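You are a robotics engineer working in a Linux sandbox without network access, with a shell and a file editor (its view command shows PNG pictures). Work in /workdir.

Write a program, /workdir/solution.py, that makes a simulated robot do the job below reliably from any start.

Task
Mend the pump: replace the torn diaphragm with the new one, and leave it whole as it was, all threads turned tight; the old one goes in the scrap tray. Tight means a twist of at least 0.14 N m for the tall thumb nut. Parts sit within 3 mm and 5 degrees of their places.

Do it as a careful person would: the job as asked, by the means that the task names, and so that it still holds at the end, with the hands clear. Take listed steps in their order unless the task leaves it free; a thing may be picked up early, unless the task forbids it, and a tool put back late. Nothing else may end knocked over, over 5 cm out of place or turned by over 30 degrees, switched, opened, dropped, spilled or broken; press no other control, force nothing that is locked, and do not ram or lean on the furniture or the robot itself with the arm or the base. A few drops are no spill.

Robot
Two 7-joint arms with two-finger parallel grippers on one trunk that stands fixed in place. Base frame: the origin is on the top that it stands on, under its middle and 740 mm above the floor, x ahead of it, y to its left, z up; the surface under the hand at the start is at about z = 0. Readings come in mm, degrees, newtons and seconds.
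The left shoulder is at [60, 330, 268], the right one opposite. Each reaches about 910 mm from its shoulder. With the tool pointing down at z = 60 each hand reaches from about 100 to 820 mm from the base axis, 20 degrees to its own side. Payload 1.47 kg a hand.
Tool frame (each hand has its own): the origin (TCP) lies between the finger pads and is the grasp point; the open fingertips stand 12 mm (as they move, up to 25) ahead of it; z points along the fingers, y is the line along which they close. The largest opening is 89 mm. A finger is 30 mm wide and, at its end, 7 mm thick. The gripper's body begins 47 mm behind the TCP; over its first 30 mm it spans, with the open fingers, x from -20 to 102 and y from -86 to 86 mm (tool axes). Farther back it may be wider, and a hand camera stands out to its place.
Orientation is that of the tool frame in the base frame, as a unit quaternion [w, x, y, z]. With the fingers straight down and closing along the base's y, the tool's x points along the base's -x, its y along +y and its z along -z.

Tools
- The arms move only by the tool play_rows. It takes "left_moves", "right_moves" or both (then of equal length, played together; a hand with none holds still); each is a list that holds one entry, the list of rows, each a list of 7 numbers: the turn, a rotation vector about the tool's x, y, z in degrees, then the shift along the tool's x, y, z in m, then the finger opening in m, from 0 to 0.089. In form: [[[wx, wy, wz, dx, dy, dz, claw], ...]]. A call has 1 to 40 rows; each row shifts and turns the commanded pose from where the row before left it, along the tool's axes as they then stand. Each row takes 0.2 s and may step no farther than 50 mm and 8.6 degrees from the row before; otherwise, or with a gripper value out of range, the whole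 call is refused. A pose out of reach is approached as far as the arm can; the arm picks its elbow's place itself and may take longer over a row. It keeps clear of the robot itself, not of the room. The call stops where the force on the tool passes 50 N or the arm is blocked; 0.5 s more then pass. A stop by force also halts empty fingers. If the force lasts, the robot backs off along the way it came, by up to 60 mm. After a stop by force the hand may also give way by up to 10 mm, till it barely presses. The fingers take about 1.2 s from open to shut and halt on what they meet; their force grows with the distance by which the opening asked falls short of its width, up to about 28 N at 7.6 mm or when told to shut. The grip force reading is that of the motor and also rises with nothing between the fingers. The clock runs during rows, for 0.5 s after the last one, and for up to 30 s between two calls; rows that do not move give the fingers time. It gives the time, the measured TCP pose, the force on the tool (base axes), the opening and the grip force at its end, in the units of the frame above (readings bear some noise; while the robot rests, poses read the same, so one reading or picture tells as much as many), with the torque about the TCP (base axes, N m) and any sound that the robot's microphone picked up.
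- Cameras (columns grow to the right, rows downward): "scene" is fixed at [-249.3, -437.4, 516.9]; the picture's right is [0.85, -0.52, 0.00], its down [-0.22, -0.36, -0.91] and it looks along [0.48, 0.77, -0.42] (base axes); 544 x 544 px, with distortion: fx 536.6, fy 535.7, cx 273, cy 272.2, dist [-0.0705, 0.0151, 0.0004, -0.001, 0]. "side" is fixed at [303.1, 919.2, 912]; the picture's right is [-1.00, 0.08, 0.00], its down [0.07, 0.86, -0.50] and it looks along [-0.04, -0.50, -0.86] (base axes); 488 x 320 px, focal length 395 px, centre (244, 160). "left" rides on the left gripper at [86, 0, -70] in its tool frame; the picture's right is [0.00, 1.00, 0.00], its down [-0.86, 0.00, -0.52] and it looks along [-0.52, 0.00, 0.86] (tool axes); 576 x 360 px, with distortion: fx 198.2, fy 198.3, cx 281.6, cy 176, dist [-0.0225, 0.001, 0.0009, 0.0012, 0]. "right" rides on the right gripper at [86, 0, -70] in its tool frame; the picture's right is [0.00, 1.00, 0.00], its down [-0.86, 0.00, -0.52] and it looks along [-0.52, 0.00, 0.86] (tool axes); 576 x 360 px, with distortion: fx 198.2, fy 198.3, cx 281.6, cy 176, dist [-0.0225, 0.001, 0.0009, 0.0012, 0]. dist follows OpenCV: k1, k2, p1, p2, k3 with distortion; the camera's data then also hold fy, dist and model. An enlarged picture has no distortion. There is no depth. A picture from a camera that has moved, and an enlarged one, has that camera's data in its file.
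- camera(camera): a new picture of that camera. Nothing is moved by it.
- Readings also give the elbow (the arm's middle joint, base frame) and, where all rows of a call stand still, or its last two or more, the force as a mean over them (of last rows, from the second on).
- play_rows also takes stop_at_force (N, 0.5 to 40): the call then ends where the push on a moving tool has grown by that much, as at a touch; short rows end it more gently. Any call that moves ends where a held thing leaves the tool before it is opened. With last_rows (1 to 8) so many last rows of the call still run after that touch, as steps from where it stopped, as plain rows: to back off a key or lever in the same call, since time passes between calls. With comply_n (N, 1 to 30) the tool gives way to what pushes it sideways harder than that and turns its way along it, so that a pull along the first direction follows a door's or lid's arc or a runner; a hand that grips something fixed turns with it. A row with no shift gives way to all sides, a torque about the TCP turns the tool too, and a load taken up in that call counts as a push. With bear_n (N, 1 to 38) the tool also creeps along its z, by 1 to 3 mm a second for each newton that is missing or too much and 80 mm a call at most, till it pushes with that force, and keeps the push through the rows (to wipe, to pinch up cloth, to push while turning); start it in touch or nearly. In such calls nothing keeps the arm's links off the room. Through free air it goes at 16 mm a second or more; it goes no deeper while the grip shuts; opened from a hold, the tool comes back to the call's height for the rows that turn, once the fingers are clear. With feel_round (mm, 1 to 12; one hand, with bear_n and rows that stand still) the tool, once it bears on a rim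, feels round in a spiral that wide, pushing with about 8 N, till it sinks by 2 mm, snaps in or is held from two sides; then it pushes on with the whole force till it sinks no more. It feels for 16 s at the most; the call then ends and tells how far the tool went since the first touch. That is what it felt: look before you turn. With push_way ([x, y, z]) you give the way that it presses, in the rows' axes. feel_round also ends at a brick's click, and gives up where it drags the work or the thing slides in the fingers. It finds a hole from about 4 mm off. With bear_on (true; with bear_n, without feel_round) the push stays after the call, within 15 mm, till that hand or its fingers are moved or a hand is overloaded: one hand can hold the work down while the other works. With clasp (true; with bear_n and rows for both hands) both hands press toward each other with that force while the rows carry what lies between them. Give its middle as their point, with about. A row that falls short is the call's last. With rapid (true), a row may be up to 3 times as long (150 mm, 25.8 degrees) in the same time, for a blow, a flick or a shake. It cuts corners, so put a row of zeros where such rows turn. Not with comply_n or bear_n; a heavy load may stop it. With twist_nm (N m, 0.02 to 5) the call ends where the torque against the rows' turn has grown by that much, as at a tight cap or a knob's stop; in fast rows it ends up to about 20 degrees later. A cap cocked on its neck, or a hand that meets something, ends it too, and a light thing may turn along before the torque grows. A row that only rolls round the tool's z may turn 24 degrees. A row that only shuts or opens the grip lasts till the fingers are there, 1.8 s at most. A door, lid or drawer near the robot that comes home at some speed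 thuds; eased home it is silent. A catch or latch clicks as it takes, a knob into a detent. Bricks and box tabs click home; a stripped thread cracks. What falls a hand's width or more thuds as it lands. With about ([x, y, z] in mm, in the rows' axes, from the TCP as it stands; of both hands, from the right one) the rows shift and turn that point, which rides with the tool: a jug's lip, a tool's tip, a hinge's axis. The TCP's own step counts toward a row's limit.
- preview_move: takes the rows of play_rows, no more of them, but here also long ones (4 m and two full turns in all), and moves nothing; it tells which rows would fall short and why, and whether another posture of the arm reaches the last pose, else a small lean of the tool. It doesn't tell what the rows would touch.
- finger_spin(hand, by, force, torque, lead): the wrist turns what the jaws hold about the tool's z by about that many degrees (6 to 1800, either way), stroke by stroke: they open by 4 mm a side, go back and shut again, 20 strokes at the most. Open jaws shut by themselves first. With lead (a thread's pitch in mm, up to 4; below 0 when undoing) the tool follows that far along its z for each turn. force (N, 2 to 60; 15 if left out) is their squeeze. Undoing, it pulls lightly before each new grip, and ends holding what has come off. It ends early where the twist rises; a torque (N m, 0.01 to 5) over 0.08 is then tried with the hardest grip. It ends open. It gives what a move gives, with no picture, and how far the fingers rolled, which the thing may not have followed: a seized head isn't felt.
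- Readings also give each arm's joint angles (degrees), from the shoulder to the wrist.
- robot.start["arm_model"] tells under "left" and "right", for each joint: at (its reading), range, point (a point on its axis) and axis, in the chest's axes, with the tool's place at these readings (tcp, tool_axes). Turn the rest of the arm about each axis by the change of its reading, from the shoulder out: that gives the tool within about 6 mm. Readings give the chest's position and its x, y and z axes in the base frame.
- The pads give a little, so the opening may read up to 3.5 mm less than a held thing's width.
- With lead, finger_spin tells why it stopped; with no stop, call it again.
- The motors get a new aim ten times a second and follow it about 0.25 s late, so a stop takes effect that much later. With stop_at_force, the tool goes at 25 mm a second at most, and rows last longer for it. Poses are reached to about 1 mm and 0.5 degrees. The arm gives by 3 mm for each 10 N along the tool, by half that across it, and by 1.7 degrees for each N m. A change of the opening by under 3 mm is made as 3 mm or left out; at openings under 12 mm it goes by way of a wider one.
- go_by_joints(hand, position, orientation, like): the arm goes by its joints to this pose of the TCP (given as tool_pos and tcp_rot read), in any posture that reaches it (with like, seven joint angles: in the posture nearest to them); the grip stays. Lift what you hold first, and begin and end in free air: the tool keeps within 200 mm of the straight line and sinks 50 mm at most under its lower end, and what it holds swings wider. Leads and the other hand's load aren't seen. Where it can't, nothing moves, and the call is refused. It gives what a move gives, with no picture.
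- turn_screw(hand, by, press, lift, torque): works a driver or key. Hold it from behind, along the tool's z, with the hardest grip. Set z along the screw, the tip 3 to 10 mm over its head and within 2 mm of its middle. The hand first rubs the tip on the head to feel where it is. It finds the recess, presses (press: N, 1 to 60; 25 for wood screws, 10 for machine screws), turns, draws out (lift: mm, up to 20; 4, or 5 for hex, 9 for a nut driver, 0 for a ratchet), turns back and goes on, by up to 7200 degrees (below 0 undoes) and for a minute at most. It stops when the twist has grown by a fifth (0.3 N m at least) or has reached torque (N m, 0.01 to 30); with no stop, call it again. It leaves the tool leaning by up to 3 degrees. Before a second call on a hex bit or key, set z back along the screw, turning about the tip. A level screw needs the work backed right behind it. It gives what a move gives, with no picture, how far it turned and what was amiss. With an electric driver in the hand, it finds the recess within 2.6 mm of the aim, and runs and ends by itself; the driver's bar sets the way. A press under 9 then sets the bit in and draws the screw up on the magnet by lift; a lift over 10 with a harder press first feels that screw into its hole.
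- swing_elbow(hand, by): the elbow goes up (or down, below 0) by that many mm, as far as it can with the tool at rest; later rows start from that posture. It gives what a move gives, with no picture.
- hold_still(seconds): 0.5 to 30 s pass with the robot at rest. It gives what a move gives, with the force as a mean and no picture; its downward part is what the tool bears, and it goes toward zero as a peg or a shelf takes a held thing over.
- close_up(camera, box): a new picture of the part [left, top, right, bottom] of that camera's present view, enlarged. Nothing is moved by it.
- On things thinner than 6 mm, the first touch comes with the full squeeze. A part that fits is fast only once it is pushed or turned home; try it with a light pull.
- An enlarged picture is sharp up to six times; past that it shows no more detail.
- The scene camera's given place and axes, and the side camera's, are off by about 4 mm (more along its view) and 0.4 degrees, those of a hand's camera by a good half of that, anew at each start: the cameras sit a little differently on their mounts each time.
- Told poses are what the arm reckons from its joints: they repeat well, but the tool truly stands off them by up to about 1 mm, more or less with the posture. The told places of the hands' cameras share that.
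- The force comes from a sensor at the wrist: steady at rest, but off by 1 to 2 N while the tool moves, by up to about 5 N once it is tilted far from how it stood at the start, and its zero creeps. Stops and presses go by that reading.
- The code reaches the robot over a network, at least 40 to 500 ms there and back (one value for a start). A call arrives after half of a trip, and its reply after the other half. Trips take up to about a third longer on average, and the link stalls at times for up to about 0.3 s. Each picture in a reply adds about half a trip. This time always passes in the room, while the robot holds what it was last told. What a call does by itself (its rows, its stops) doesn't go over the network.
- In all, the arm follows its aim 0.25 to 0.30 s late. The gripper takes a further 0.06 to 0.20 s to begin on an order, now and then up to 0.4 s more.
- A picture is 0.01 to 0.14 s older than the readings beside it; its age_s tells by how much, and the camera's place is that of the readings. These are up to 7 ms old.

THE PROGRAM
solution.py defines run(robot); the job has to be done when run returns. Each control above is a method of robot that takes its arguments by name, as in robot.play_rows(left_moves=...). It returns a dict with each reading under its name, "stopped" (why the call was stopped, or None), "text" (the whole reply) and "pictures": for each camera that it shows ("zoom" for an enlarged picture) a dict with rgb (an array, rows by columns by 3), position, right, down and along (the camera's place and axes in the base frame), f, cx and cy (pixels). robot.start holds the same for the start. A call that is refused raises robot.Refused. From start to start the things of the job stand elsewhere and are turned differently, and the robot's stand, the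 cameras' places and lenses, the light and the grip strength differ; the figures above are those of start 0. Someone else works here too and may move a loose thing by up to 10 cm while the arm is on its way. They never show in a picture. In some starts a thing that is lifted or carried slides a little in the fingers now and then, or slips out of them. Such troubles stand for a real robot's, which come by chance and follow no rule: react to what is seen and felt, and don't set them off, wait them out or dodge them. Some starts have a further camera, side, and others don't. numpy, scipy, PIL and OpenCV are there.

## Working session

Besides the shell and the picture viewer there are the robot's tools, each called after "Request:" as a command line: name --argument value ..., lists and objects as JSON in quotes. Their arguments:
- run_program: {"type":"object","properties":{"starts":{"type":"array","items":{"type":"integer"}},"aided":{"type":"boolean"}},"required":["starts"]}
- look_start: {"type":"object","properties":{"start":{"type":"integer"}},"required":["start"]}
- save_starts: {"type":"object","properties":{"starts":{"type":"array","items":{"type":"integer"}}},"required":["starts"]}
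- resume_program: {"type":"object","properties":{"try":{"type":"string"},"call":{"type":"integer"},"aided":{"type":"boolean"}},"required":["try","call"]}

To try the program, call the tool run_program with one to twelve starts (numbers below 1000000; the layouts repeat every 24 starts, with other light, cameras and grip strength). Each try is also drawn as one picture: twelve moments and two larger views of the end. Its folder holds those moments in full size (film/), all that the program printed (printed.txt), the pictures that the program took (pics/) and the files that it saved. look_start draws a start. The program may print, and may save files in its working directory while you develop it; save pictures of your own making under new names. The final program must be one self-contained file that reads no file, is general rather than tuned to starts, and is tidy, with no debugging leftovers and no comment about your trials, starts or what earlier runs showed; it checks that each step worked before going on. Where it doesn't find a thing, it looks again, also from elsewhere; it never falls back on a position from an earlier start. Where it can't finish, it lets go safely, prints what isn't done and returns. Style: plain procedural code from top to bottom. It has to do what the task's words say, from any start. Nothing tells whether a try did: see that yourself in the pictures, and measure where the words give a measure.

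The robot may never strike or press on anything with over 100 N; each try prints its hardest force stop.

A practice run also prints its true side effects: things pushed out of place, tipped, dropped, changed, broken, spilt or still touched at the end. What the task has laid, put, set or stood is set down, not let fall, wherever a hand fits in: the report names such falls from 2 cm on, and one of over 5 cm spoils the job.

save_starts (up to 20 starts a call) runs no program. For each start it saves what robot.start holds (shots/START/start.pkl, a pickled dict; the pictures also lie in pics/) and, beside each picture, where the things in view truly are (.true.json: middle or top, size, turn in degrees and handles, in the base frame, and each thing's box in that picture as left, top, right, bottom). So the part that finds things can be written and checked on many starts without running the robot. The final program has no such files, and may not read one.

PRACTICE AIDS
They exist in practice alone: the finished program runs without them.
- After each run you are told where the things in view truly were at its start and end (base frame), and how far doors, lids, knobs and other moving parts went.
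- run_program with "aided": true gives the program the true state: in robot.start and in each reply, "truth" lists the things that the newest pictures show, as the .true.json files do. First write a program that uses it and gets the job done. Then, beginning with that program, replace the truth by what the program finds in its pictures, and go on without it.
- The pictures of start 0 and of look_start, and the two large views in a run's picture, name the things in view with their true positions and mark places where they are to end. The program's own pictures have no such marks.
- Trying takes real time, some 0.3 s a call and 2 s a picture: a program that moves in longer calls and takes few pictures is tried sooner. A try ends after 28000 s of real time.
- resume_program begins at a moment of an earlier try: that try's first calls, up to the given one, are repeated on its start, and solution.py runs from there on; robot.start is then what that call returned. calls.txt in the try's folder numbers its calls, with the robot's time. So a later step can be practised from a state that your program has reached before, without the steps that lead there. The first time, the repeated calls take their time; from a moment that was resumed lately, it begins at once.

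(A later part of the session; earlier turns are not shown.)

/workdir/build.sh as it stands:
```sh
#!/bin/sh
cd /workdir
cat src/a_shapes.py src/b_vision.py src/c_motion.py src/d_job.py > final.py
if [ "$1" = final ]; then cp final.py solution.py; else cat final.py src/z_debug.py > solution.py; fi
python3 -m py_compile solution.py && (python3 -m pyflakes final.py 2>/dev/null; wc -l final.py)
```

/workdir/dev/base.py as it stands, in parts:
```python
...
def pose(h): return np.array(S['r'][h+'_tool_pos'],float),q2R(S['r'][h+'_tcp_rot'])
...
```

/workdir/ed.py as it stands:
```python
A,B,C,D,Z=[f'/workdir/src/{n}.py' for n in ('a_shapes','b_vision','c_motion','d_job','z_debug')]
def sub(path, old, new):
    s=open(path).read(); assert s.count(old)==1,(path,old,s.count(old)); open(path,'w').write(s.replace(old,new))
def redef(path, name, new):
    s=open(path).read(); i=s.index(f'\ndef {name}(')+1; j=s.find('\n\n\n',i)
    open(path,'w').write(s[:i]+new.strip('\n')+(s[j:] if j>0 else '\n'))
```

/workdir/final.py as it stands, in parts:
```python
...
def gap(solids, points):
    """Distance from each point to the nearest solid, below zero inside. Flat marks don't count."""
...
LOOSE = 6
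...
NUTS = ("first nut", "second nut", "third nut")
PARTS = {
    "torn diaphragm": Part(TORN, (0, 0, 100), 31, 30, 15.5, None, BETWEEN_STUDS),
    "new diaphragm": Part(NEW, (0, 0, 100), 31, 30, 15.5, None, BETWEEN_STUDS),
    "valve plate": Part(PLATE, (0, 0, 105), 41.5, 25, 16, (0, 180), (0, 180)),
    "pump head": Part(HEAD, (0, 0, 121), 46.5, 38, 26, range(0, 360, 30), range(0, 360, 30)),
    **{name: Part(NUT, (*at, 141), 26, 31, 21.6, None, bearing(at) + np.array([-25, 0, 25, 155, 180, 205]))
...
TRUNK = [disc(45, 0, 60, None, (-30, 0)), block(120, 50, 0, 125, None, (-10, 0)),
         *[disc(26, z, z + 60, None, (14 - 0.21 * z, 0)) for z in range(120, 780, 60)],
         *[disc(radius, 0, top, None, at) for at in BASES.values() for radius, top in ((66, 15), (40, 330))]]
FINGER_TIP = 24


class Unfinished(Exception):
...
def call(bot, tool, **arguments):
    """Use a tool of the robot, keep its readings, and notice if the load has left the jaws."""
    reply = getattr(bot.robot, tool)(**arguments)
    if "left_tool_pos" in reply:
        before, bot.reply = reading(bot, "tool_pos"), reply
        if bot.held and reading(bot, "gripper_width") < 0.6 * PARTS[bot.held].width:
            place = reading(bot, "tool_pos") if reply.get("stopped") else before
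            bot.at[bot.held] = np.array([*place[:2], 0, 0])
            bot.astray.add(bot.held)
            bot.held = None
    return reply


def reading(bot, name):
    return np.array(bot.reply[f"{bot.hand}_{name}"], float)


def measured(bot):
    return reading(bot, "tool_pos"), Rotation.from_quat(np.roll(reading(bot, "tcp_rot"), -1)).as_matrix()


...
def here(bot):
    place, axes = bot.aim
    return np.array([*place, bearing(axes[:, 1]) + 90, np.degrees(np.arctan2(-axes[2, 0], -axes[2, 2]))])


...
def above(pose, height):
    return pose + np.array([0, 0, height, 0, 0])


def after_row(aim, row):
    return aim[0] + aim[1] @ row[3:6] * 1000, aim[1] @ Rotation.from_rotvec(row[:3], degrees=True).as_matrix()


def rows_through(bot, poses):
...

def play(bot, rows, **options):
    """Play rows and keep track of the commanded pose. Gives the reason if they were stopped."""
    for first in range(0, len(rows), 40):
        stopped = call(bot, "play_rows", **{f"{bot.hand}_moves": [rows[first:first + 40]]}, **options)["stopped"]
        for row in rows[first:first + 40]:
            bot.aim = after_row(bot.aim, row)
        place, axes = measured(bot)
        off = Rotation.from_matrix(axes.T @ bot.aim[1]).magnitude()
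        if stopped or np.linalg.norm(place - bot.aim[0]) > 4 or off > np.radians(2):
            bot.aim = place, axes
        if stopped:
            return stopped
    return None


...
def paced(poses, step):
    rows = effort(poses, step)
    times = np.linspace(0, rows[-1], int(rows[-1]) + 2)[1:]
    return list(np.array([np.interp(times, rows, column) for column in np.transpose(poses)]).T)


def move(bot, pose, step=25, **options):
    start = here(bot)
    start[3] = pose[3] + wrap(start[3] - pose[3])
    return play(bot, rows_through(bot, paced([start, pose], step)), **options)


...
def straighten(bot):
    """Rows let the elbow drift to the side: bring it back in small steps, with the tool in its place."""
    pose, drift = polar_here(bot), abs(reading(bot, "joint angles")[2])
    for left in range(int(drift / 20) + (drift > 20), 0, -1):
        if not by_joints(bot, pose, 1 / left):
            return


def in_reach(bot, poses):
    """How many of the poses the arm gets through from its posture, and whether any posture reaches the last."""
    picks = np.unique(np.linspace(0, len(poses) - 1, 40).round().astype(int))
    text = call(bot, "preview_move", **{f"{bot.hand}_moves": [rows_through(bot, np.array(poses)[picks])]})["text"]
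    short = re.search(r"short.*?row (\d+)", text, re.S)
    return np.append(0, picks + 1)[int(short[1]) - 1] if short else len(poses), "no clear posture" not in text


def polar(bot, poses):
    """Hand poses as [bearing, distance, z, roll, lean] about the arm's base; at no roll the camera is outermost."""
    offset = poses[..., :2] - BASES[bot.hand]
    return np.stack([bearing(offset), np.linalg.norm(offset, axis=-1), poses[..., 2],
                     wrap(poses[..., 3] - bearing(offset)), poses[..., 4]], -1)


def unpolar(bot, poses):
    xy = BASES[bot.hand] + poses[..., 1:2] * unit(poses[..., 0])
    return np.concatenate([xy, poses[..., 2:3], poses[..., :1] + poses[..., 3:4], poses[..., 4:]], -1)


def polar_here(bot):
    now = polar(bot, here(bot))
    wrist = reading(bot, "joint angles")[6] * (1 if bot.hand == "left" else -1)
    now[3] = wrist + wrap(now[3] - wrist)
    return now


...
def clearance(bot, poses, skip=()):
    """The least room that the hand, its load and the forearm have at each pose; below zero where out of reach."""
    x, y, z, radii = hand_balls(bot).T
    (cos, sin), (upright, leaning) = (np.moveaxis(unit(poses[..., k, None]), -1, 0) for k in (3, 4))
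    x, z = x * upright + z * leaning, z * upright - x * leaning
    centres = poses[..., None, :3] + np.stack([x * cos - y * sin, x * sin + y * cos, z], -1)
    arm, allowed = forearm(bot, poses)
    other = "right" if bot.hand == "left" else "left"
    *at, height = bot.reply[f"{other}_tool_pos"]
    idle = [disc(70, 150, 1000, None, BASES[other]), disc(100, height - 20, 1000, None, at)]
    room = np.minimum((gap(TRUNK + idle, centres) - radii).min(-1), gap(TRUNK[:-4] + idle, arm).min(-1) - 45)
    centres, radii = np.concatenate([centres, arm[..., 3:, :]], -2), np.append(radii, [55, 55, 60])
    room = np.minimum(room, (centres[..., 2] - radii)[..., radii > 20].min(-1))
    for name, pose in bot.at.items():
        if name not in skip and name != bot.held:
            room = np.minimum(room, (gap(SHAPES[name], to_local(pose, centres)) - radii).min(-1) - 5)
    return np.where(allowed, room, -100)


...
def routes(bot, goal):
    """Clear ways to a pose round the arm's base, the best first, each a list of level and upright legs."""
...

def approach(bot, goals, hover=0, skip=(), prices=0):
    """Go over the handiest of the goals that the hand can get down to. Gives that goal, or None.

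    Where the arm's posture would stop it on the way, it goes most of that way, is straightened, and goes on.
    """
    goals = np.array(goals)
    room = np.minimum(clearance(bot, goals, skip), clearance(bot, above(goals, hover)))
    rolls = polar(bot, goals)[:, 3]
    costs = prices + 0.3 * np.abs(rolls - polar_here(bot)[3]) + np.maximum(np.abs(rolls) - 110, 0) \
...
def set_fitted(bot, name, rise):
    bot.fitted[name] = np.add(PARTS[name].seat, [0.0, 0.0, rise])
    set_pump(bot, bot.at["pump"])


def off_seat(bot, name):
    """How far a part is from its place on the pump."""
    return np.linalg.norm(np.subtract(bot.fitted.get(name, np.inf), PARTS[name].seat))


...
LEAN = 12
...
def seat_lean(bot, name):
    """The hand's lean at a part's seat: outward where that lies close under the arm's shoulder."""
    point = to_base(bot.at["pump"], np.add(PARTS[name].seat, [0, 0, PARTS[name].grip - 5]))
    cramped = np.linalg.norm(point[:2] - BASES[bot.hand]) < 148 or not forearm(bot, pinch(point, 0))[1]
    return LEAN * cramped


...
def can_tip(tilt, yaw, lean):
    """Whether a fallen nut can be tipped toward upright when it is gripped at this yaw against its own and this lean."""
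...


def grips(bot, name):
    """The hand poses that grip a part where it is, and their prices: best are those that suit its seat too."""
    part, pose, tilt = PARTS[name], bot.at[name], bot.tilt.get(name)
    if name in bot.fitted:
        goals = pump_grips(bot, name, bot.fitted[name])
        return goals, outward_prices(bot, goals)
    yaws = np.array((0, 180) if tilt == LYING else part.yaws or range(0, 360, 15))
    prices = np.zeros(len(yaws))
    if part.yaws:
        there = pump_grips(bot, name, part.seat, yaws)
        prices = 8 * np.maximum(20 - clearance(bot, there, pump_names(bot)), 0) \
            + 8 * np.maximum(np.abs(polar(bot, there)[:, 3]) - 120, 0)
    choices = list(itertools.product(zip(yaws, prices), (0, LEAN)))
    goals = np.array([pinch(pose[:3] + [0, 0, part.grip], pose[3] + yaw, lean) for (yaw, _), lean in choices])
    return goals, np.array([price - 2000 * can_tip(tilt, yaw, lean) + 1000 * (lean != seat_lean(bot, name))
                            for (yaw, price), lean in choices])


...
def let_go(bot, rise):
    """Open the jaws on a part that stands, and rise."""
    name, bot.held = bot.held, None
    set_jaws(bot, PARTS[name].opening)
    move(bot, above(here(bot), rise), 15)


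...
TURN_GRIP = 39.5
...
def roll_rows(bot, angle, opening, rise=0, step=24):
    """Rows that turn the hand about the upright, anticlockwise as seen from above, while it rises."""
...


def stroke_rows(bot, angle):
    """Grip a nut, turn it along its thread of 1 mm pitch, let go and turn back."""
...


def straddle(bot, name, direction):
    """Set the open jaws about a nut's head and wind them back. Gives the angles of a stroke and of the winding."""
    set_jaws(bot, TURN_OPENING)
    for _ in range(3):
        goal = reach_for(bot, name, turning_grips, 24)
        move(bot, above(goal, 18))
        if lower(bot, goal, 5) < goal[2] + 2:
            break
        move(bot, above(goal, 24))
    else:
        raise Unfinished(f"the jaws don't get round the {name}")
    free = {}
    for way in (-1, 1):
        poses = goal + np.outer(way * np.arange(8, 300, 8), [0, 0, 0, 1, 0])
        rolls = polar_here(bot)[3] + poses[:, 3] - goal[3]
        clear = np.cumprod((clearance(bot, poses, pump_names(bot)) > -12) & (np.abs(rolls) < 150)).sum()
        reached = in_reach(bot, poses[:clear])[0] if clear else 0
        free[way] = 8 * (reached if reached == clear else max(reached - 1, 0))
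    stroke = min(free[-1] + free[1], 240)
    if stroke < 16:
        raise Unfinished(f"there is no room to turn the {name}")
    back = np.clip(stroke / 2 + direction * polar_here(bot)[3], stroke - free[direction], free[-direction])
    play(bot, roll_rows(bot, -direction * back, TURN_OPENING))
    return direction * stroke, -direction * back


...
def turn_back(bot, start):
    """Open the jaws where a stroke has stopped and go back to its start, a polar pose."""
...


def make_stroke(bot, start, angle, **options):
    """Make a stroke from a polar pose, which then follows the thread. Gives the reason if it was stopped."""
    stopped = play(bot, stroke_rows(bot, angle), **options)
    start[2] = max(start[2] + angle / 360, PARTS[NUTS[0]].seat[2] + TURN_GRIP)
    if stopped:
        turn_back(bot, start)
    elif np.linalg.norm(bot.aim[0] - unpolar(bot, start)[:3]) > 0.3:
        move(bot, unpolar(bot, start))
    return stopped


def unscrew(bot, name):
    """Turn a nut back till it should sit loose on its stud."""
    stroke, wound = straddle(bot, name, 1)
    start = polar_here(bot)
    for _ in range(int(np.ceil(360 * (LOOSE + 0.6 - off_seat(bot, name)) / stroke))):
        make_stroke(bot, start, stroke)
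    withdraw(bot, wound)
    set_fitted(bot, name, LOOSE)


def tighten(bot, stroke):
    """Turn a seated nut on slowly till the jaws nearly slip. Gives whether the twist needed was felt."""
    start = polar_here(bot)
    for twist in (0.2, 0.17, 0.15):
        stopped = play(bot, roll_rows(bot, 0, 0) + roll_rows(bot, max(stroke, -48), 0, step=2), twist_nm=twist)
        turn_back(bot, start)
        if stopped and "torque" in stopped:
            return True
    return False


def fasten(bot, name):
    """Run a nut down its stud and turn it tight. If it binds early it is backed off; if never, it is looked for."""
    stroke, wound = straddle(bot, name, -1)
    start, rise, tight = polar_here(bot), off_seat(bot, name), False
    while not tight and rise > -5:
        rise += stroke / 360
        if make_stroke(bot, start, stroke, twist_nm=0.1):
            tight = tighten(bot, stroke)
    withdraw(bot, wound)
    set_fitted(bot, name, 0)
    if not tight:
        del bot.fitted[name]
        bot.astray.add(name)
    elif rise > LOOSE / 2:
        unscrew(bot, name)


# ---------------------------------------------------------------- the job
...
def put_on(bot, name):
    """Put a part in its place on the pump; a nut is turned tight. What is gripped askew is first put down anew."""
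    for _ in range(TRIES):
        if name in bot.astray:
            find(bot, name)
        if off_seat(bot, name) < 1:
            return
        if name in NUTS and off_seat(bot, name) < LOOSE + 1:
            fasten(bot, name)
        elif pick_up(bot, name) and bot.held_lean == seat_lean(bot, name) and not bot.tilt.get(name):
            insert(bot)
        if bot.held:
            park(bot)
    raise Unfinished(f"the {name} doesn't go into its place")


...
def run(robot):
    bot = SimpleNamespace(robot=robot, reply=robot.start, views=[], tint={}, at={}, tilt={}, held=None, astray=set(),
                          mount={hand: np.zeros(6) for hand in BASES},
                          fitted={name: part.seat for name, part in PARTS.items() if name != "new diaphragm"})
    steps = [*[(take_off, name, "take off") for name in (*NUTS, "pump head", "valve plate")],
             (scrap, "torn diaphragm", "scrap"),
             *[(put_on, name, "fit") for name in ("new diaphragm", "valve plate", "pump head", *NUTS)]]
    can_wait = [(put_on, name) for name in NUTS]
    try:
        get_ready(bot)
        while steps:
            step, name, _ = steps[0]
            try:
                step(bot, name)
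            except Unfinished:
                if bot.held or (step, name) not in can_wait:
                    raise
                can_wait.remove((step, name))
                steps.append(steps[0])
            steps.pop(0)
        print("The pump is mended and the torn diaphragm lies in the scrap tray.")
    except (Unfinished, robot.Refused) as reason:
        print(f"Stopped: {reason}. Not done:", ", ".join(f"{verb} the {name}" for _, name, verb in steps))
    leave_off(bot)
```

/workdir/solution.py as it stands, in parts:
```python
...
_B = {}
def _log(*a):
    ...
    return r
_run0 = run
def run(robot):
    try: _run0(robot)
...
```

```bash
cd /workdir && rm -rf src_v3 && cp -r src src_v3 && cat > /tmp/e1.py <<'E'
exec(open('/workdir/ed.py').read())
redef(C, 'play', '''def play(bot, rows, **options):
    """Play rows and keep track of the commanded pose. Gives the reason if they were stopped or fell short."""
    for first in range(0, len(rows), 40):
        stopped = call(bot, "play_rows", **{f"{bot.hand}_moves": [rows[first:first + 40]]}, **options)["stopped"]
        for row in rows[first:first + 40]:
            bot.aim = after_row(bot.aim, row)
        place, axes = measured(bot)
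        off = Rotation.from_matrix(axes.T @ bot.aim[1]).magnitude()
        if stopped or np.linalg.norm(place - bot.aim[0]) > 4 or off > np.radians(2):
            bot.aim = place, axes
            return stopped or SHORT
    return None
''')
sub(C, 'FINGER_TIP = 24\n', 'FINGER_TIP = 24\nSHORT = "fell short"\n')
redef(C, 'approach', '''def advance(bot, goal, hover):
    """Go toward a pose over a goal: as far as the arm's posture allows, and no more than 45 degrees round the base.

    Gives "there", "on the way", "held up", "no way" or "stopped".
    """
    straighten(bot)
    for legs in routes(bot, above(goal, hover))[:4]:
        poses = [pose for leg in legs for pose in [*paced(leg, 32 if bot.held else 42), leg[-1]]]
        swing = np.abs(polar(bot, np.array([here(bot), *poses]))[1:, 0] - polar_here(bot)[0])
        stretch = np.sum(swing <= swing[-1] / np.ceil(swing[-1] / 45) + 4) if poses and swing[-1] > 45 else len(poses)
        reached, reachable = in_reach(bot, [*poses, above(goal, hover), goal])
        if reached == len(poses) + 2 or reachable and reached > 6:
            count = stretch if reached == len(poses) + 2 else min(stretch, reached - 3)
            stopped = play(bot, rows_through(bot, poses[:count]))
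            if stopped or count < stretch:
                return "held up" if stopped in (None, SHORT) else "stopped"
            return "there" if count == len(poses) else "on the way"
        if not reachable:
            break
    return "no way"


def approach(bot, goals, hover=0, skip=(), prices=0):
    """Go over the handiest of the goals that the hand can get down to. Gives that goal, or None."""
    goals = np.array(goals)
    room = np.minimum(clearance(bot, goals, skip), clearance(bot, above(goals, hover)))
    rolls = polar(bot, goals)[:, 3]
    costs = prices + 0.3 * np.abs(rolls - polar_here(bot)[3]) + np.maximum(np.abs(rolls) - 110, 0) \\
        + 3 * np.maximum(25 - room, 0)
    costs[(room <= 0) | (np.abs(rolls) > 165)] = np.inf
    load, fails = bot.held, np.zeros(len(goals))
    while fails.sum() < 16 and costs.min() < np.inf and bot.held == load:
        best = costs.argmin()
        outcome = advance(bot, goals[best], hover)
        if outcome in ("there", "stopped"):
            return goals[best] if outcome == "there" else None
        fails[best] += {"on the way": 0.05, "held up": 0.3, "no way": 1}[outcome]
        if fails[best] >= 1:
            costs[best] = np.inf
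            costs += 60 * (np.linalg.norm(goals[:, :3] - goals[best, :3], axis=1) < 80)
    return None
''')
sub(C, 'room = np.minimum((gap(TRUNK + idle, centres) - radii).min(-1), gap(TRUNK[:-4] + idle, arm).min(-1) - 45)',
       'room = np.minimum((gap(TRUNK + idle, centres) - np.minimum(radii, np.maximum(radii - 10, 20))).min(-1),\n                      gap(TRUNK[:-4] + idle, arm).min(-1) - 45)')
sub(C, '            bot.astray.add(bot.held)\n', '            bot.astray.add(bot.held)\n            bot.fallen.add(bot.held)\n')
sub(D, 'held=None, astray=set(),\n                          mount', 'held=None,\n                          astray=set(), fallen=set(), mount')
sub(D, '''        if off_seat(bot, name) < 1:
            return
        if name in NUTS and''', '''        if off_seat(bot, name) < 1 and name not in bot.fallen:
            return
        if name in NUTS and name not in bot.fallen and''')
sub(D, '''    name, bot.held = bot.held, None
''', '''    name, bot.held = bot.held, None
    bot.fallen.discard(name)
''')
sub(D, 'choices = list(itertools.product(zip(yaws, prices), (0, LEAN)))', 'choices = list(itertools.product(zip(yaws, prices), (0, LEAN, -LEAN, 2 * LEAN)))')
sub(D, '''    return goals, np.array([price - 2000 * can_tip(tilt, yaw, lean) + 1000 * (lean != seat_lean(bot, name))
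                            for (yaw, price), lean in choices])''', '''    suited = seat_lean(bot, name)
    return goals, np.array([price - 2000 * can_tip(tilt, yaw, lean) + (1000 + 5 * abs(lean)) * (lean != suited)
                            for (yaw, price), lean in choices])''')
sub(D, '''        poses = goal + np.outer(way * np.arange(8, 300, 8), [0, 0, 0, 1, 0])''', '''        poses = goal + np.outer(way * np.arange(8, 81 if goal[4] else 300, 8), [0, 0, 0, 1, 0])''')
sub(D, '''        reached = in_reach(bot, poses[:clear])[0] if clear else 0
        free[way] = 8 * (reached if reached == clear else max(reached - 1, 0))''', '''        reached = in_reach(bot, poses[:clear])[0] if clear else 0
        free[way] = 8 * (reached if reached == clear and not goal[4] else max(reached - 3, 0))''')
redef(D, 'make_stroke', '''def make_stroke(bot, start, angle, **options):
    """Make a stroke from a polar pose, which then follows the thread. Gives the angle that the nut was turned."""
    stopped = play(bot, stroke_rows(bot, angle), **options)
    turned = polar_here(bot)[3] - start[3] if stopped else angle
    start[2] = max(start[2] + turned / 360, PARTS[NUTS[0]].seat[2] + TURN_GRIP)
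    if stopped:
        turn_back(bot, start)
    elif np.linalg.norm(bot.aim[0] - unpolar(bot, start)[:3]) > 0.3:
        move(bot, unpolar(bot, start))
    return turned
''')
redef(D, 'unscrew', '''def unscrew(bot, name):
    """Turn a nut back till it should sit loose on its stud."""
    stroke, wound = straddle(bot, name, 1)
    start, rise = polar_here(bot), off_seat(bot, name)
    for _ in range(int(3600 / stroke)):
        if rise < LOOSE + 0.6:
            rise += make_stroke(bot, start, stroke) / 360
    withdraw(bot, wound)
    set_fitted(bot, name, LOOSE)
''')
redef(D, 'tighten', '''def tighten(bot, stroke):
    """Turn a seated nut on slowly till the jaws nearly slip. Gives whether the twist needed was felt."""
    start = polar_here(bot)
    for twist in (0.2, 0.17, 0.15):
        stopped = play(bot, roll_rows(bot, 0, 0) + roll_rows(bot, max(stroke, -48), 0, step=2), twist_nm=twist)
        on_axis = np.linalg.norm(here(bot)[:2] - unpolar(bot, start)[:2]) < 2.5
        turn_back(bot, start)
        if stopped and "torque" in stopped and on_axis:
            return True
    return False
''')
redef(D, 'fasten', '''def fasten(bot, name):
    """Run a nut down its stud and turn it tight. If it binds early it is backed off; if never, it is looked for."""
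    stroke, wound = straddle(bot, name, -1)
    start, rise, tight = polar_here(bot), off_seat(bot, name), False
    for _ in range(int(-4000 / stroke)):
        if not tight:
            turned = make_stroke(bot, start, stroke, twist_nm=0.1)
            rise += turned / 360
            tight = turned != stroke and tighten(bot, stroke)
    withdraw(bot, wound)
    set_fitted(bot, name, 0)
    if not tight:
        del bot.fitted[name]
        bot.astray.add(name)
    elif rise > LOOSE / 2:
        unscrew(bot, name)
''')
sub(Z, "_run0 = run\n", '''_make_stroke0 = make_stroke
def make_stroke(bot, start, angle, **k):
    r = _make_stroke0(bot, start, angle, **k); _B['turned'] = _B.get('turned', 0) + r
    _B['dev'] = max(_B.get('dev', 0), np.linalg.norm(reading(bot, 'tool_pos') - unpolar(bot, start)[:3])); return r
_withdraw0 = withdraw
def withdraw(bot, *a):
    _log('TURNED', round(_B.pop('turned', 0) / 360, 2), 'dev', round(_B.pop('dev', 0), 1), 'J', reading(bot, 'joint angles').round()); _withdraw0(bot, *a)
_play0 = play
def play(bot, rows, **k):
    r = _play0(bot, rows, **k)
    if r == SHORT and 'bear_n' not in k: _log('SHORT', reading(bot, 'tool_pos'), bot.reply['text'][:200].replace('\\n', ' '))
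    return r
_run0 = run
''')
E
python3 /tmp/e1.py && cat > dev/drop.py <<'E'


# ==== drop injection (development only)
_rng = np.random.default_rng(SEED + int(abs(hash(tuple(np.round([1, 2], 1)))) % 1))
_call1 = call
def call(bot, tool, **k):
    global _rng
    if 'seeded' not in _B:
        _B['seeded'] = True; _rng = np.random.default_rng(SEED + int(bot.robot.start['pictures']['scene']['rgb'][::7, ::7].sum()))
    if tool == 'play_rows' and bot.held and not any(o in k for o in ('stop_at_force', 'bear_n')):
        rows = k[bot.hand + '_moves'][0]
        hit = np.flatnonzero(_rng.random(len(rows)) < RATE.get('nut' if bot.held in NUTS else bot.held, 0))
        if len(hit) and _B.get('drops', 0) < MOST and _B.get('per', {}).get(bot.held, 0) < 2:
            _B['drops'] = _B.get('drops', 0) + 1; _B.setdefault('per', {})[bot.held] = _B.get('per', {}).get(bot.held, 0) + 1
            n = hit[0]; wide = (PARTS[bot.held].width + 9) / 1000
            rows = rows[:n] + [r[:6] + [wide] for r in rows[n:n + 2]]
            r = getattr(bot.robot, tool)(**{bot.hand + '_moves': [rows]})
            _log('INJECT', bot.held, r[bot.hand + '_tool_pos'])
            real = bot.robot
            class Fake:
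                def play_rows(self, **kk): return dict(real.play_rows(**kk), stopped='stopped at the held thing left the tool')
            bot.robot = Fake()
            try: return _call1(bot, tool, **{bot.hand + '_moves': [[[0] * 7]]})
            finally: bot.robot = real
    return _call1(bot, tool, **k)
E
cat > drop.sh <<'E'
#!/bin/sh
# drop.sh SEED MOST NUTRATE OTHERRATE
./build.sh
echo "SEED, MOST = $1, $2
RATE = {'nut': $3, 'pump head': $4, 'valve plate': $4, 'torn diaphragm': $4, 'new diaphragm': $4}" >> solution.py
cat dev/drop.py >> solution.py
E
chmod +x drop.sh && ./drop.sh 1 5 0.025 0.012 && python3 -c "import ast;ast.parse(open('solution.py').read())" && python3 -m pyflakes final.py 2>&1 | head
```

```text
1443 final.py
python3.13: No module named pyflakes
```

Request:
run_program --starts '[1024,1025,1026,1027,1028,1029,1030,1031,1032,1033,1034,1035]' --aided true

```text
start 1024: the program ran to its end; ended at 2957 s after 2695 calls; force stops 0; side effects: none; picture: runs/023_start1024/film.png
truly, at the start (base frame, mm): vacuum pump middle [175.0, -153.0, 78.0], turned 106.0 degrees; new diaphragm middle [158.0, 155.0, 25.0], turned 108.0 degrees; valve plate middle [159.0, -95.0, 119.0], turned 106.0 degrees; pump head middle [157.0, -88.0, 139.0], turned 106.0 degrees; tall thumb nut middle [121.0, -105.0, 154.0], turned 106.0 degrees; tall thumb nut middle [184.0, -125.0, 154.0], turned 106.0 degrees; tall thumb nut middle [165.0, -56.0, 154.0], turned 106.0 degrees; scrap top [199.0, -583.0, 4.0], turned 92.0 degrees
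truly, at the end (base frame, mm): vacuum pump middle [175.0, -153.0, 78.0], turned 106.0 degrees; new diaphragm middle [159.0, -95.0, 107.0], turned 95.0 degrees; valve plate middle [158.0, -95.0, 119.0], turned 105.0 degrees; pump head middle [157.0, -87.0, 139.0], turned 106.0 degrees; tall thumb nut middle [144.0, -112.0, 151.0], turned 32.0 degrees; tall thumb nut middle [184.0, -125.0, 154.0], turned -50.0 degrees; tall thumb nut middle [165.0, -57.0, 154.0], turned -14.0 degrees; torn diaphragm middle [198.0, -584.0, 11.0], turned -22.0 degrees; scrap top [199.0, -583.0, 4.0], turned 92.0 degrees; spares board middle [158.0, 155.0, 9.0], turned 108.0 degrees
Stopped: the first nut isn't found. Not done: fit the first nut

start 1025: the program ran to its end; ended at 626 s after 382 calls; force stops 0; side effects: none; picture: runs/023_start1025/film.png
truly, at the start (base frame, mm): vacuum pump middle [248.0, 274.0, 78.0], turned -113.0 degrees; new diaphragm middle [-122.0, 97.0, 25.0], turned -136.0 degrees; valve plate middle [225.0, 219.0, 119.0], turned -113.0 degrees; pump head middle [222.0, 212.0, 139.0], turned -113.0 degrees; tall thumb nut middle [261.0, 203.0, 154.0], turned -113.0 degrees; tall thumb nut middle [223.0, 258.0, 154.0], turned -113.0 degrees; tall thumb nut middle [196.0, 193.0, 154.0], turned -113.0 degrees; scrap top [395.0, 667.0, 4.0], turned -130.0 degrees; pump leaflet middle [501.0, 135.0, 133.0], turned -117.0 degrees; scrap tray middle [395.0, 667.0, 13.0], turned -130.0 degrees
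truly, at the end (base frame, mm): vacuum pump middle [248.0, 274.0, 78.0], turned -113.0 degrees; new diaphragm middle [58.0, 107.0, 7.0], turned 169.0 degrees; valve plate middle [357.0, 470.0, 14.0], turned -50.0 degrees; pump head middle [182.0, -74.0, 18.0], turned -147.0 degrees; tall thumb nut middle [186.0, 74.0, 13.0], turned 13.0 degrees; tall thumb nut middle [271.0, 74.0, 13.0], turned 42.0 degrees; tall thumb nut middle [378.0, 266.0, 13.0], turned 74.0 degrees; torn diaphragm middle [391.0, 667.0, 11.0], turned -35.0 degrees; scrap top [395.0, 667.0, 4.0], turned -130.0 degrees; pump leaflet middle [501.0, 135.0, 133.0], turned -117.0 degrees
Stopped: the new diaphragm doesn't go into its place. Not done: fit the new diaphragm, fit the valve plate, fit the pump head, fit the first nut, fit the second nut, fit the third nut

start 1026: the program ran to its end; ended at 1373 s after 616 calls; force stops 0; side effects: none; picture: runs/023_start1026/film.png
truly, at the start (base frame, mm): vacuum pump middle [234.0, 285.0, 78.0], turned -135.0 degrees; new diaphragm middle [-181.0, 19.0, 25.0], turned -140.0 degrees; valve plate middle [192.0, 243.0, 119.0], turned -135.0 degrees; pump head middle [186.0, 238.0, 139.0], turned -135.0 degrees; tall thumb nut middle [219.0, 215.0, 154.0], turned -135.0 degrees; tall thumb nut middle [205.0, 279.0, 154.0], turned -135.0 degrees; tall thumb nut middle [155.0, 229.0, 154.0], turned -135.0 degrees; scrap top [279.0, 550.0, 4.0], turned -158.0 degrees; pump leaflet middle [378.0, 31.0, 133.0], turned -135.0 degrees; scrap tray middle [279.0, 550.0, 13.0], turned -158.0 degrees
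truly, at the end (base frame, mm): vacuum pump middle [234.0, 285.0, 78.0], turned -135.0 degrees; new diaphragm middle [191.0, 244.0, 107.0], turned -35.0 degrees; valve plate middle [190.0, 242.0, 119.0], turned -135.0 degrees; pump head middle [185.0, 237.0, 139.0], turned -135.0 degrees; tall thumb nut middle [219.0, 215.0, 154.0], turned 40.0 degrees; tall thumb nut middle [204.0, 279.0, 154.0], turned 101.0 degrees; tall thumb nut middle [293.0, 100.0, 13.0], turned -119.0 degrees; torn diaphragm middle [279.0, 551.0, 11.0], turned -59.0 degrees; scrap top [279.0, 550.0, 4.0], turned -158.0 degrees; pump leaflet middle [378.0, 31.0, 133.0], turned -135.0 degrees; scrap tray middle [279.0, 550.0, 13.0], turned -158.0 degrees
Stopped: the hand can't get at the third nut. Not done: fit the third nut

start 1027: the program ran to its end; ended at 1022 s after 513 calls; force stops 0; side effects: none; picture: runs/023_start1027/film.png
truly, at the start (base frame, mm): vacuum pump middle [126.0, 178.0, 78.0], turned -126.0 degrees; new diaphragm middle [-248.0, -5.0, 25.0], turned -149.0 degrees; valve plate middle [91.0, 130.0, 119.0], turned -126.0 degrees; pump head middle [86.0, 124.0, 139.0], turned -126.0 degrees; tall thumb nut middle [122.0, 107.0, 154.0], turned -126.0 degrees; tall thumb nut middle [98.0, 168.0, 154.0], turned -126.0 degrees; tall thumb nut middle [56.0, 111.0, 154.0], turned -126.0 degrees; scrap top [332.0, 511.0, 4.0], turned -155.0 degrees; pump leaflet middle [355.0, -10.0, 133.0], turned -139.0 degrees; scrap tray middle [332.0, 511.0, 13.0], turned -155.0 degrees
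truly, at the end (base frame, mm): vacuum pump middle [126.0, 178.0, 78.0], turned -127.0 degrees; new diaphragm middle [89.0, 131.0, 107.0], turned -97.0 degrees; valve plate middle [90.0, 131.0, 119.0], turned -127.0 degrees; pump head middle [86.0, 125.0, 139.0], turned -127.0 degrees; tall thumb nut middle [188.0, -11.0, 10.0], turned 167.0 degrees; tall thumb nut middle [98.0, 168.0, 154.0], turned 134.0 degrees; tall thumb nut middle [134.0, -5.0, 10.0], turned 69.0 degrees; torn diaphragm middle [331.0, 513.0, 11.0], turned -12.0 degrees; scrap top [332.0, 511.0, 4.0], turned -155.0 degrees; pump leaflet middle [357.0, -9.0, 133.0], turned -139.0 degrees
Stopped: the hand can't get at the first nut. Not done: fit the first nut, fit the third nut

start 1028: the program ran to its end; ended at 796 s after 380 calls; force stops 1, the hardest at 67 N; side effects: none; picture: runs/023_start1028/film.png
truly, at the start (base frame, mm): vacuum pump middle [270.0, 272.0, 78.0], turned -171.0 degrees; new diaphragm middle [-244.0, 40.0, 25.0], turned -137.0 degrees; valve plate middle [211.0, 263.0, 119.0], turned -171.0 degrees; pump head middle [203.0, 261.0, 139.0], turned -171.0 degrees; tall thumb nut middle [217.0, 224.0, 154.0], turned -171.0 degrees; tall thumb nut middle [243.0, 285.0, 154.0], turned -171.0 degrees; tall thumb nut middle [173.0, 273.0, 154.0], turned -171.0 degrees; scrap top [315.0, 559.0, 4.0], turned -130.0 degrees; pump leaflet middle [337.0, -38.0, 133.0], turned -133.0 degrees; scrap tray middle [315.0, 559.0, 13.0], turned -130.0 degrees
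truly, at the end (base frame, mm): vacuum pump middle [270.0, 272.0, 78.0], turned -171.0 degrees; new diaphragm middle [-244.0, 40.0, 25.0], turned -137.0 degrees; valve plate middle [249.0, 118.0, 20.0], turned -137.0 degrees; pump head middle [419.0, 395.0, 18.0], turned -95.0 degrees; tall thumb nut middle [209.0, 112.0, 13.0], turned 106.0 degrees; tall thumb nut middle [259.0, 71.0, 15.0], turned 10.0 degrees; tall thumb nut middle [275.0, 401.0, 13.0], turned 16.0 degrees; torn diaphragm middle [211.0, 263.0, 107.0], turned -171.0 degrees; scrap top [315.0, 559.0, 4.0], turned -130.0 degrees; pump leaflet middle [337.0, -38.0, 133.0], turned -133.0 degrees
Stopped: the valve plate isn't found. Not done: take off the valve plate, scrap the torn diaphragm, fit the new diaphragm, fit the valve plate, fit the pump head, fit the first nut, fit the second nut, fit the third nut

start 1029: the program ran to its end; ended at 1061 s after 585 calls; force stops 3, the hardest at 64 N; side effects: none; picture: runs/023_start1029/film.png
truly, at the start (base frame, mm): vacuum pump middle [199.0, -86.0, 78.0], turned 159.0 degrees; new diaphragm middle [257.0, 187.0, 25.0], turned 113.0 degrees; valve plate middle [143.0, -64.0, 119.0], turned 159.0 degrees; pump head middle [136.0, -61.0, 139.0], turned 159.0 degrees; tall thumb nut middle [129.0, -100.0, 154.0], turned 159.0 degrees; tall thumb nut middle [182.0, -61.0, 154.0], turned 159.0 degrees; tall thumb nut middle [116.0, -35.0, 154.0], turned 159.0 degrees; scrap top [188.0, -613.0, 4.0], turned 113.0 degrees; spares board middle [257.0, 187.0, 9.0], turned 113.0 degrees
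truly, at the end (base frame, mm): vacuum pump middle [199.0, -85.0, 78.0], turned 159.0 degrees; new diaphragm middle [143.0, -62.0, 107.0], turned 111.0 degrees; valve plate middle [144.0, -63.0, 119.0], turned 158.0 degrees; pump head middle [136.0, -61.0, 139.0], turned 158.0 degrees; tall thumb nut middle [132.0, -158.0, 10.0], turned -39.0 degrees; tall thumb nut middle [182.0, -61.0, 154.0], turned -77.0 degrees; tall thumb nut middle [111.0, -58.0, 151.0], turned -10.0 degrees; torn diaphragm middle [187.0, -613.0, 11.0], turned 26.0 degrees; scrap top [189.0, -613.0, 4.0], turned 113.0 degrees; spares board middle [257.0, 187.0, 9.0], turned 113.0 degrees
Stopped: the hand can't get at the first nut. Not done: fit the first nut, fit the third nut

start 1030: the program ran to its end; ended at 1060 s after 483 calls; force stops 1, the hardest at 50 N; side effects: none; picture: runs/023_start1030/film.png
truly, at the start (base frame, mm): vacuum pump middle [199.0, 248.0, 78.0], turned -137.0 degrees; new diaphragm middle [-135.0, 115.0, 25.0], turned -139.0 degrees; valve plate middle [155.0, 207.0, 119.0], turned -137.0 degrees; pump head middle [149.0, 202.0, 139.0], turned -137.0 degrees; tall thumb nut middle [181.0, 179.0, 154.0], turned -137.0 degrees; tall thumb nut middle [169.0, 243.0, 154.0], turned -137.0 degrees; tall thumb nut middle [118.0, 195.0, 154.0], turned -137.0 degrees; scrap top [368.0, 618.0, 4.0], turned -114.0 degrees; pump leaflet middle [429.0, 81.0, 133.0], turned -128.0 degrees; scrap tray middle [368.0, 618.0, 13.0], turned -114.0 degrees
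truly, at the end (base frame, mm): 
Stopped: the new diaphragm isn't found. Not done: fit the new diaphragm, fit the valve plate, fit the pump head, fit the first nut, fit the second nut, fit the third nut

start 1031: the program ran to its end; ended at 1136 s after 598 calls; force stops 0; side effects: none; picture: runs/023_start1031/film.png
truly, at the start (base frame, mm): vacuum pump middle [272.0, 369.0, 78.0], turned 173.0 degrees; new diaphragm middle [-132.0, 115.0, 25.0], turned -120.0 degrees; valve plate middle [213.0, 376.0, 119.0], turned 173.0 degrees; pump head middle [205.0, 377.0, 139.0], turned 173.0 degrees; tall thumb nut middle [208.0, 338.0, 154.0], turned 173.0 degrees; tall thumb nut middle [250.0, 388.0, 154.0], turned 173.0 degrees; tall thumb nut middle [180.0, 397.0, 154.0], turned 173.0 degrees; scrap top [457.0, 613.0, 4.0], turned -154.0 degrees; pump leaflet middle [447.0, 103.0, 133.0], turned -147.0 degrees
truly, at the end (base frame, mm): vacuum pump middle [272.0, 368.0, 78.0], turned 173.0 degrees; new diaphragm middle [228.0, 261.0, 16.0], turned -14.0 degrees; valve plate middle [285.0, 218.0, 14.0], turned 168.0 degrees; pump head middle [518.0, 424.0, 18.0], turned 176.0 degrees; tall thumb nut middle [298.0, 497.0, 13.0], turned 32.0 degrees; tall thumb nut middle [382.0, 483.0, 13.0], turned 26.0 degrees; tall thumb nut middle [283.0, 424.0, 15.0], turned 161.0 degrees; torn diaphragm middle [457.0, 614.0, 11.0], turned -161.0 degrees; scrap top [457.0, 614.0, 4.0], turned -154.0 degrees
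Stopped: the hand can't get at the new diaphragm. Not done: fit the new diaphragm, fit the valve plate, fit the pump head, fit the first nut, fit the second nut, fit the third nut

start 1032: the program ran to its end; ended at 1189 s after 587 calls; force stops 0; side effects: none; picture: runs/023_start1032/film.png
truly, at the start (base frame, mm): vacuum pump middle [319.0, 369.0, 78.0], turned 169.0 degrees; new diaphragm middle [-137.0, 89.0, 25.0], turned -129.0 degrees; valve plate middle [260.0, 380.0, 119.0], turned 169.0 degrees; pump head middle [253.0, 382.0, 139.0], turned 169.0 degrees; tall thumb nut middle [253.0, 342.0, 154.0], turned 169.0 degrees; tall thumb nut middle [298.0, 390.0, 154.0], turned 169.0 degrees; tall thumb nut middle [229.0, 403.0, 154.0], turned 169.0 degrees; scrap top [383.0, 601.0, 4.0], turned -113.0 degrees; pump leaflet middle [504.0, 170.0, 133.0], turned -138.0 degrees
truly, at the end (base frame, mm): vacuum pump middle [319.0, 368.0, 78.0], turned 169.0 degrees; new diaphragm middle [260.0, 381.0, 107.0], turned 20.0 degrees; valve plate middle [260.0, 380.0, 119.0], turned 168.0 degrees; pump head middle [253.0, 381.0, 139.0], turned 168.0 degrees; tall thumb nut middle [253.0, 341.0, 154.0], turned -22.0 degrees; tall thumb nut middle [298.0, 389.0, 154.0], turned -49.0 degrees; tall thumb nut middle [356.0, 290.0, 10.0], turned -103.0 degrees; torn diaphragm middle [389.0, 604.0, 11.0], turned -171.0 degrees; scrap top [385.0, 603.0, 4.0], turned -113.0 degrees; pump leaflet middle [504.0, 170.0, 133.0], turned -138.0 degrees; scrap tray middle [385.0, 603.0, 13.0], turned -113.0 degrees
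Stopped: the hand can't get at the third nut. Not done: fit the third nut

start 1033: the program ran to its end; ended at 1014 s after 482 calls; force stops 0; side effects: none; picture: runs/023_start1033/film.png
truly, at the start (base frame, mm): vacuum pump middle [178.0, 119.0, 78.0], turned -52.0 degrees; new diaphragm middle [85.0, -114.0, 25.0], turned -99.0 degrees; valve plate middle [215.0, 72.0, 119.0], turned -52.0 degrees; pump head middle [219.0, 66.0, 139.0], turned -52.0 degrees; tall thumb nut middle [246.0, 96.0, 154.0], turned -52.0 degrees; tall thumb nut middle [180.0, 90.0, 154.0], turned -52.0 degrees; tall thumb nut middle [223.0, 34.0, 154.0], turned -52.0 degrees; pump leaflet middle [456.0, 374.0, 133.0], turned -105.0 degrees; scrap tray middle [108.0, 563.0, 13.0], turned -115.0 degrees
truly, at the end (base frame, mm): vacuum pump middle [178.0, 119.0, 78.0], turned -52.0 degrees; new diaphragm middle [215.0, 72.0, 107.0], turned -157.0 degrees; valve plate middle [214.0, 71.0, 119.0], turned -52.0 degrees; pump head middle [219.0, 65.0, 139.0], turned -53.0 degrees; tall thumb nut middle [245.0, 96.0, 154.0], turned 151.0 degrees; tall thumb nut middle [339.0, 38.0, 10.0], turned -95.0 degrees; tall thumb nut middle [216.0, -71.0, 13.0], turned 141.0 degrees; torn diaphragm middle [108.0, 565.0, 11.0], turned 92.0 degrees; scrap top [108.0, 564.0, 4.0], turned -115.0 degrees; spares board middle [85.0, -114.0, 9.0], turned -99.0 degrees; pump leaflet middle [456.0, 374.0, 133.0], turned -105.0 degrees
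Stopped: there is no place to put the second nut. Not done: fit the second nut, fit the third nut

start 1034: the program ran to its end; ended at 1194 s after 577 calls; force stops 0; side effects: none; picture: runs/023_start1034/film.png
truly, at the start (base frame, mm): vacuum pump middle [233.0, 275.0, 78.0], turned 66.0 degrees; new diaphragm middle [283.0, 522.0, 25.0], turned 99.0 degrees; valve plate middle [257.0, 329.0, 119.0], turned 66.0 degrees; pump head middle [260.0, 336.0, 139.0], turned 66.0 degrees; tall thumb nut middle [222.0, 345.0, 154.0], turned 66.0 degrees; tall thumb nut middle [258.0, 290.0, 154.0], turned 66.0 degrees; tall thumb nut middle [287.0, 355.0, 154.0], turned 66.0 degrees; scrap top [302.0, -192.0, 4.0], turned 80.0 degrees; spares board middle [283.0, 522.0, 9.0], turned 99.0 degrees; scrap tray middle [302.0, -192.0, 13.0], turned 80.0 degrees
truly, at the end (base frame, mm): vacuum pump middle [228.0, 276.0, 78.0], turned 68.0 degrees; new diaphragm middle [250.0, 332.0, 107.0], turned 49.0 degrees; valve plate middle [251.0, 332.0, 119.0], turned 69.0 degrees; pump head middle [253.0, 338.0, 139.0], turned 69.0 degrees; tall thumb nut middle [214.0, 346.0, 154.0], turned -52.0 degrees; tall thumb nut middle [253.0, 293.0, 154.0], turned 164.0 degrees; tall thumb nut middle [279.0, 358.0, 154.0], turned -140.0 degrees; torn diaphragm middle [301.0, -194.0, 11.0], turned 8.0 degrees; scrap top [302.0, -192.0, 4.0], turned 80.0 degrees; spares board middle [283.0, 522.0, 9.0], turned 99.0 degrees
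The pump is mended and the torn diaphragm lies in the scrap tray.

start 1035: the program ran to its end; ended at 813 s after 342 calls; force stops 0; side effects: none; picture: runs/023_start1035/film.png
truly, at the start (base frame, mm): vacuum pump middle [196.0, 204.0, 78.0], turned -177.0 degrees; new diaphragm middle [-137.0, 106.0, 25.0], turned -118.0 degrees; valve plate middle [136.0, 201.0, 119.0], turned -177.0 degrees; pump head middle [129.0, 201.0, 139.0], turned -177.0 degrees; tall thumb nut middle [138.0, 162.0, 154.0], turned -177.0 degrees; tall thumb nut middle [171.0, 219.0, 154.0], turned -177.0 degrees; tall thumb nut middle [100.0, 216.0, 154.0], turned -177.0 degrees; scrap top [429.0, 645.0, 4.0], turned -122.0 degrees; pump leaflet middle [428.0, 41.0, 133.0], turned -139.0 degrees; scrap tray middle [429.0, 645.0, 13.0], turned -122.0 degrees
truly, at the end (base frame, mm): vacuum pump middle [196.0, 204.0, 78.0], turned -177.0 degrees; new diaphragm middle [136.0, 201.0, 107.0], turned -49.0 degrees; valve plate middle [265.0, 312.0, 28.0], turned -112.0 degrees; pump head middle [325.0, 320.0, 18.0], turned -113.0 degrees; tall thumb nut middle [184.0, 69.0, 13.0], turned 10.0 degrees; tall thumb nut middle [154.0, -81.0, 10.0], turned -56.0 degrees; tall thumb nut middle [113.0, 45.0, 13.0], turned 11.0 degrees; torn diaphragm middle [430.0, 646.0, 11.0], turned -79.0 degrees; scrap top [429.0, 645.0, 4.0], turned -122.0 degrees; pump leaflet middle [428.0, 41.0, 133.0], turned -139.0 degrees; spares board middle [-137.0, 106.0, 9.0], turned -118.0 degrees
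Stopped: the hand can't get at the valve plate. Not done: fit the valve plate, fit the pump head, fit the first nut, fit the second nut, fit the third nut
```

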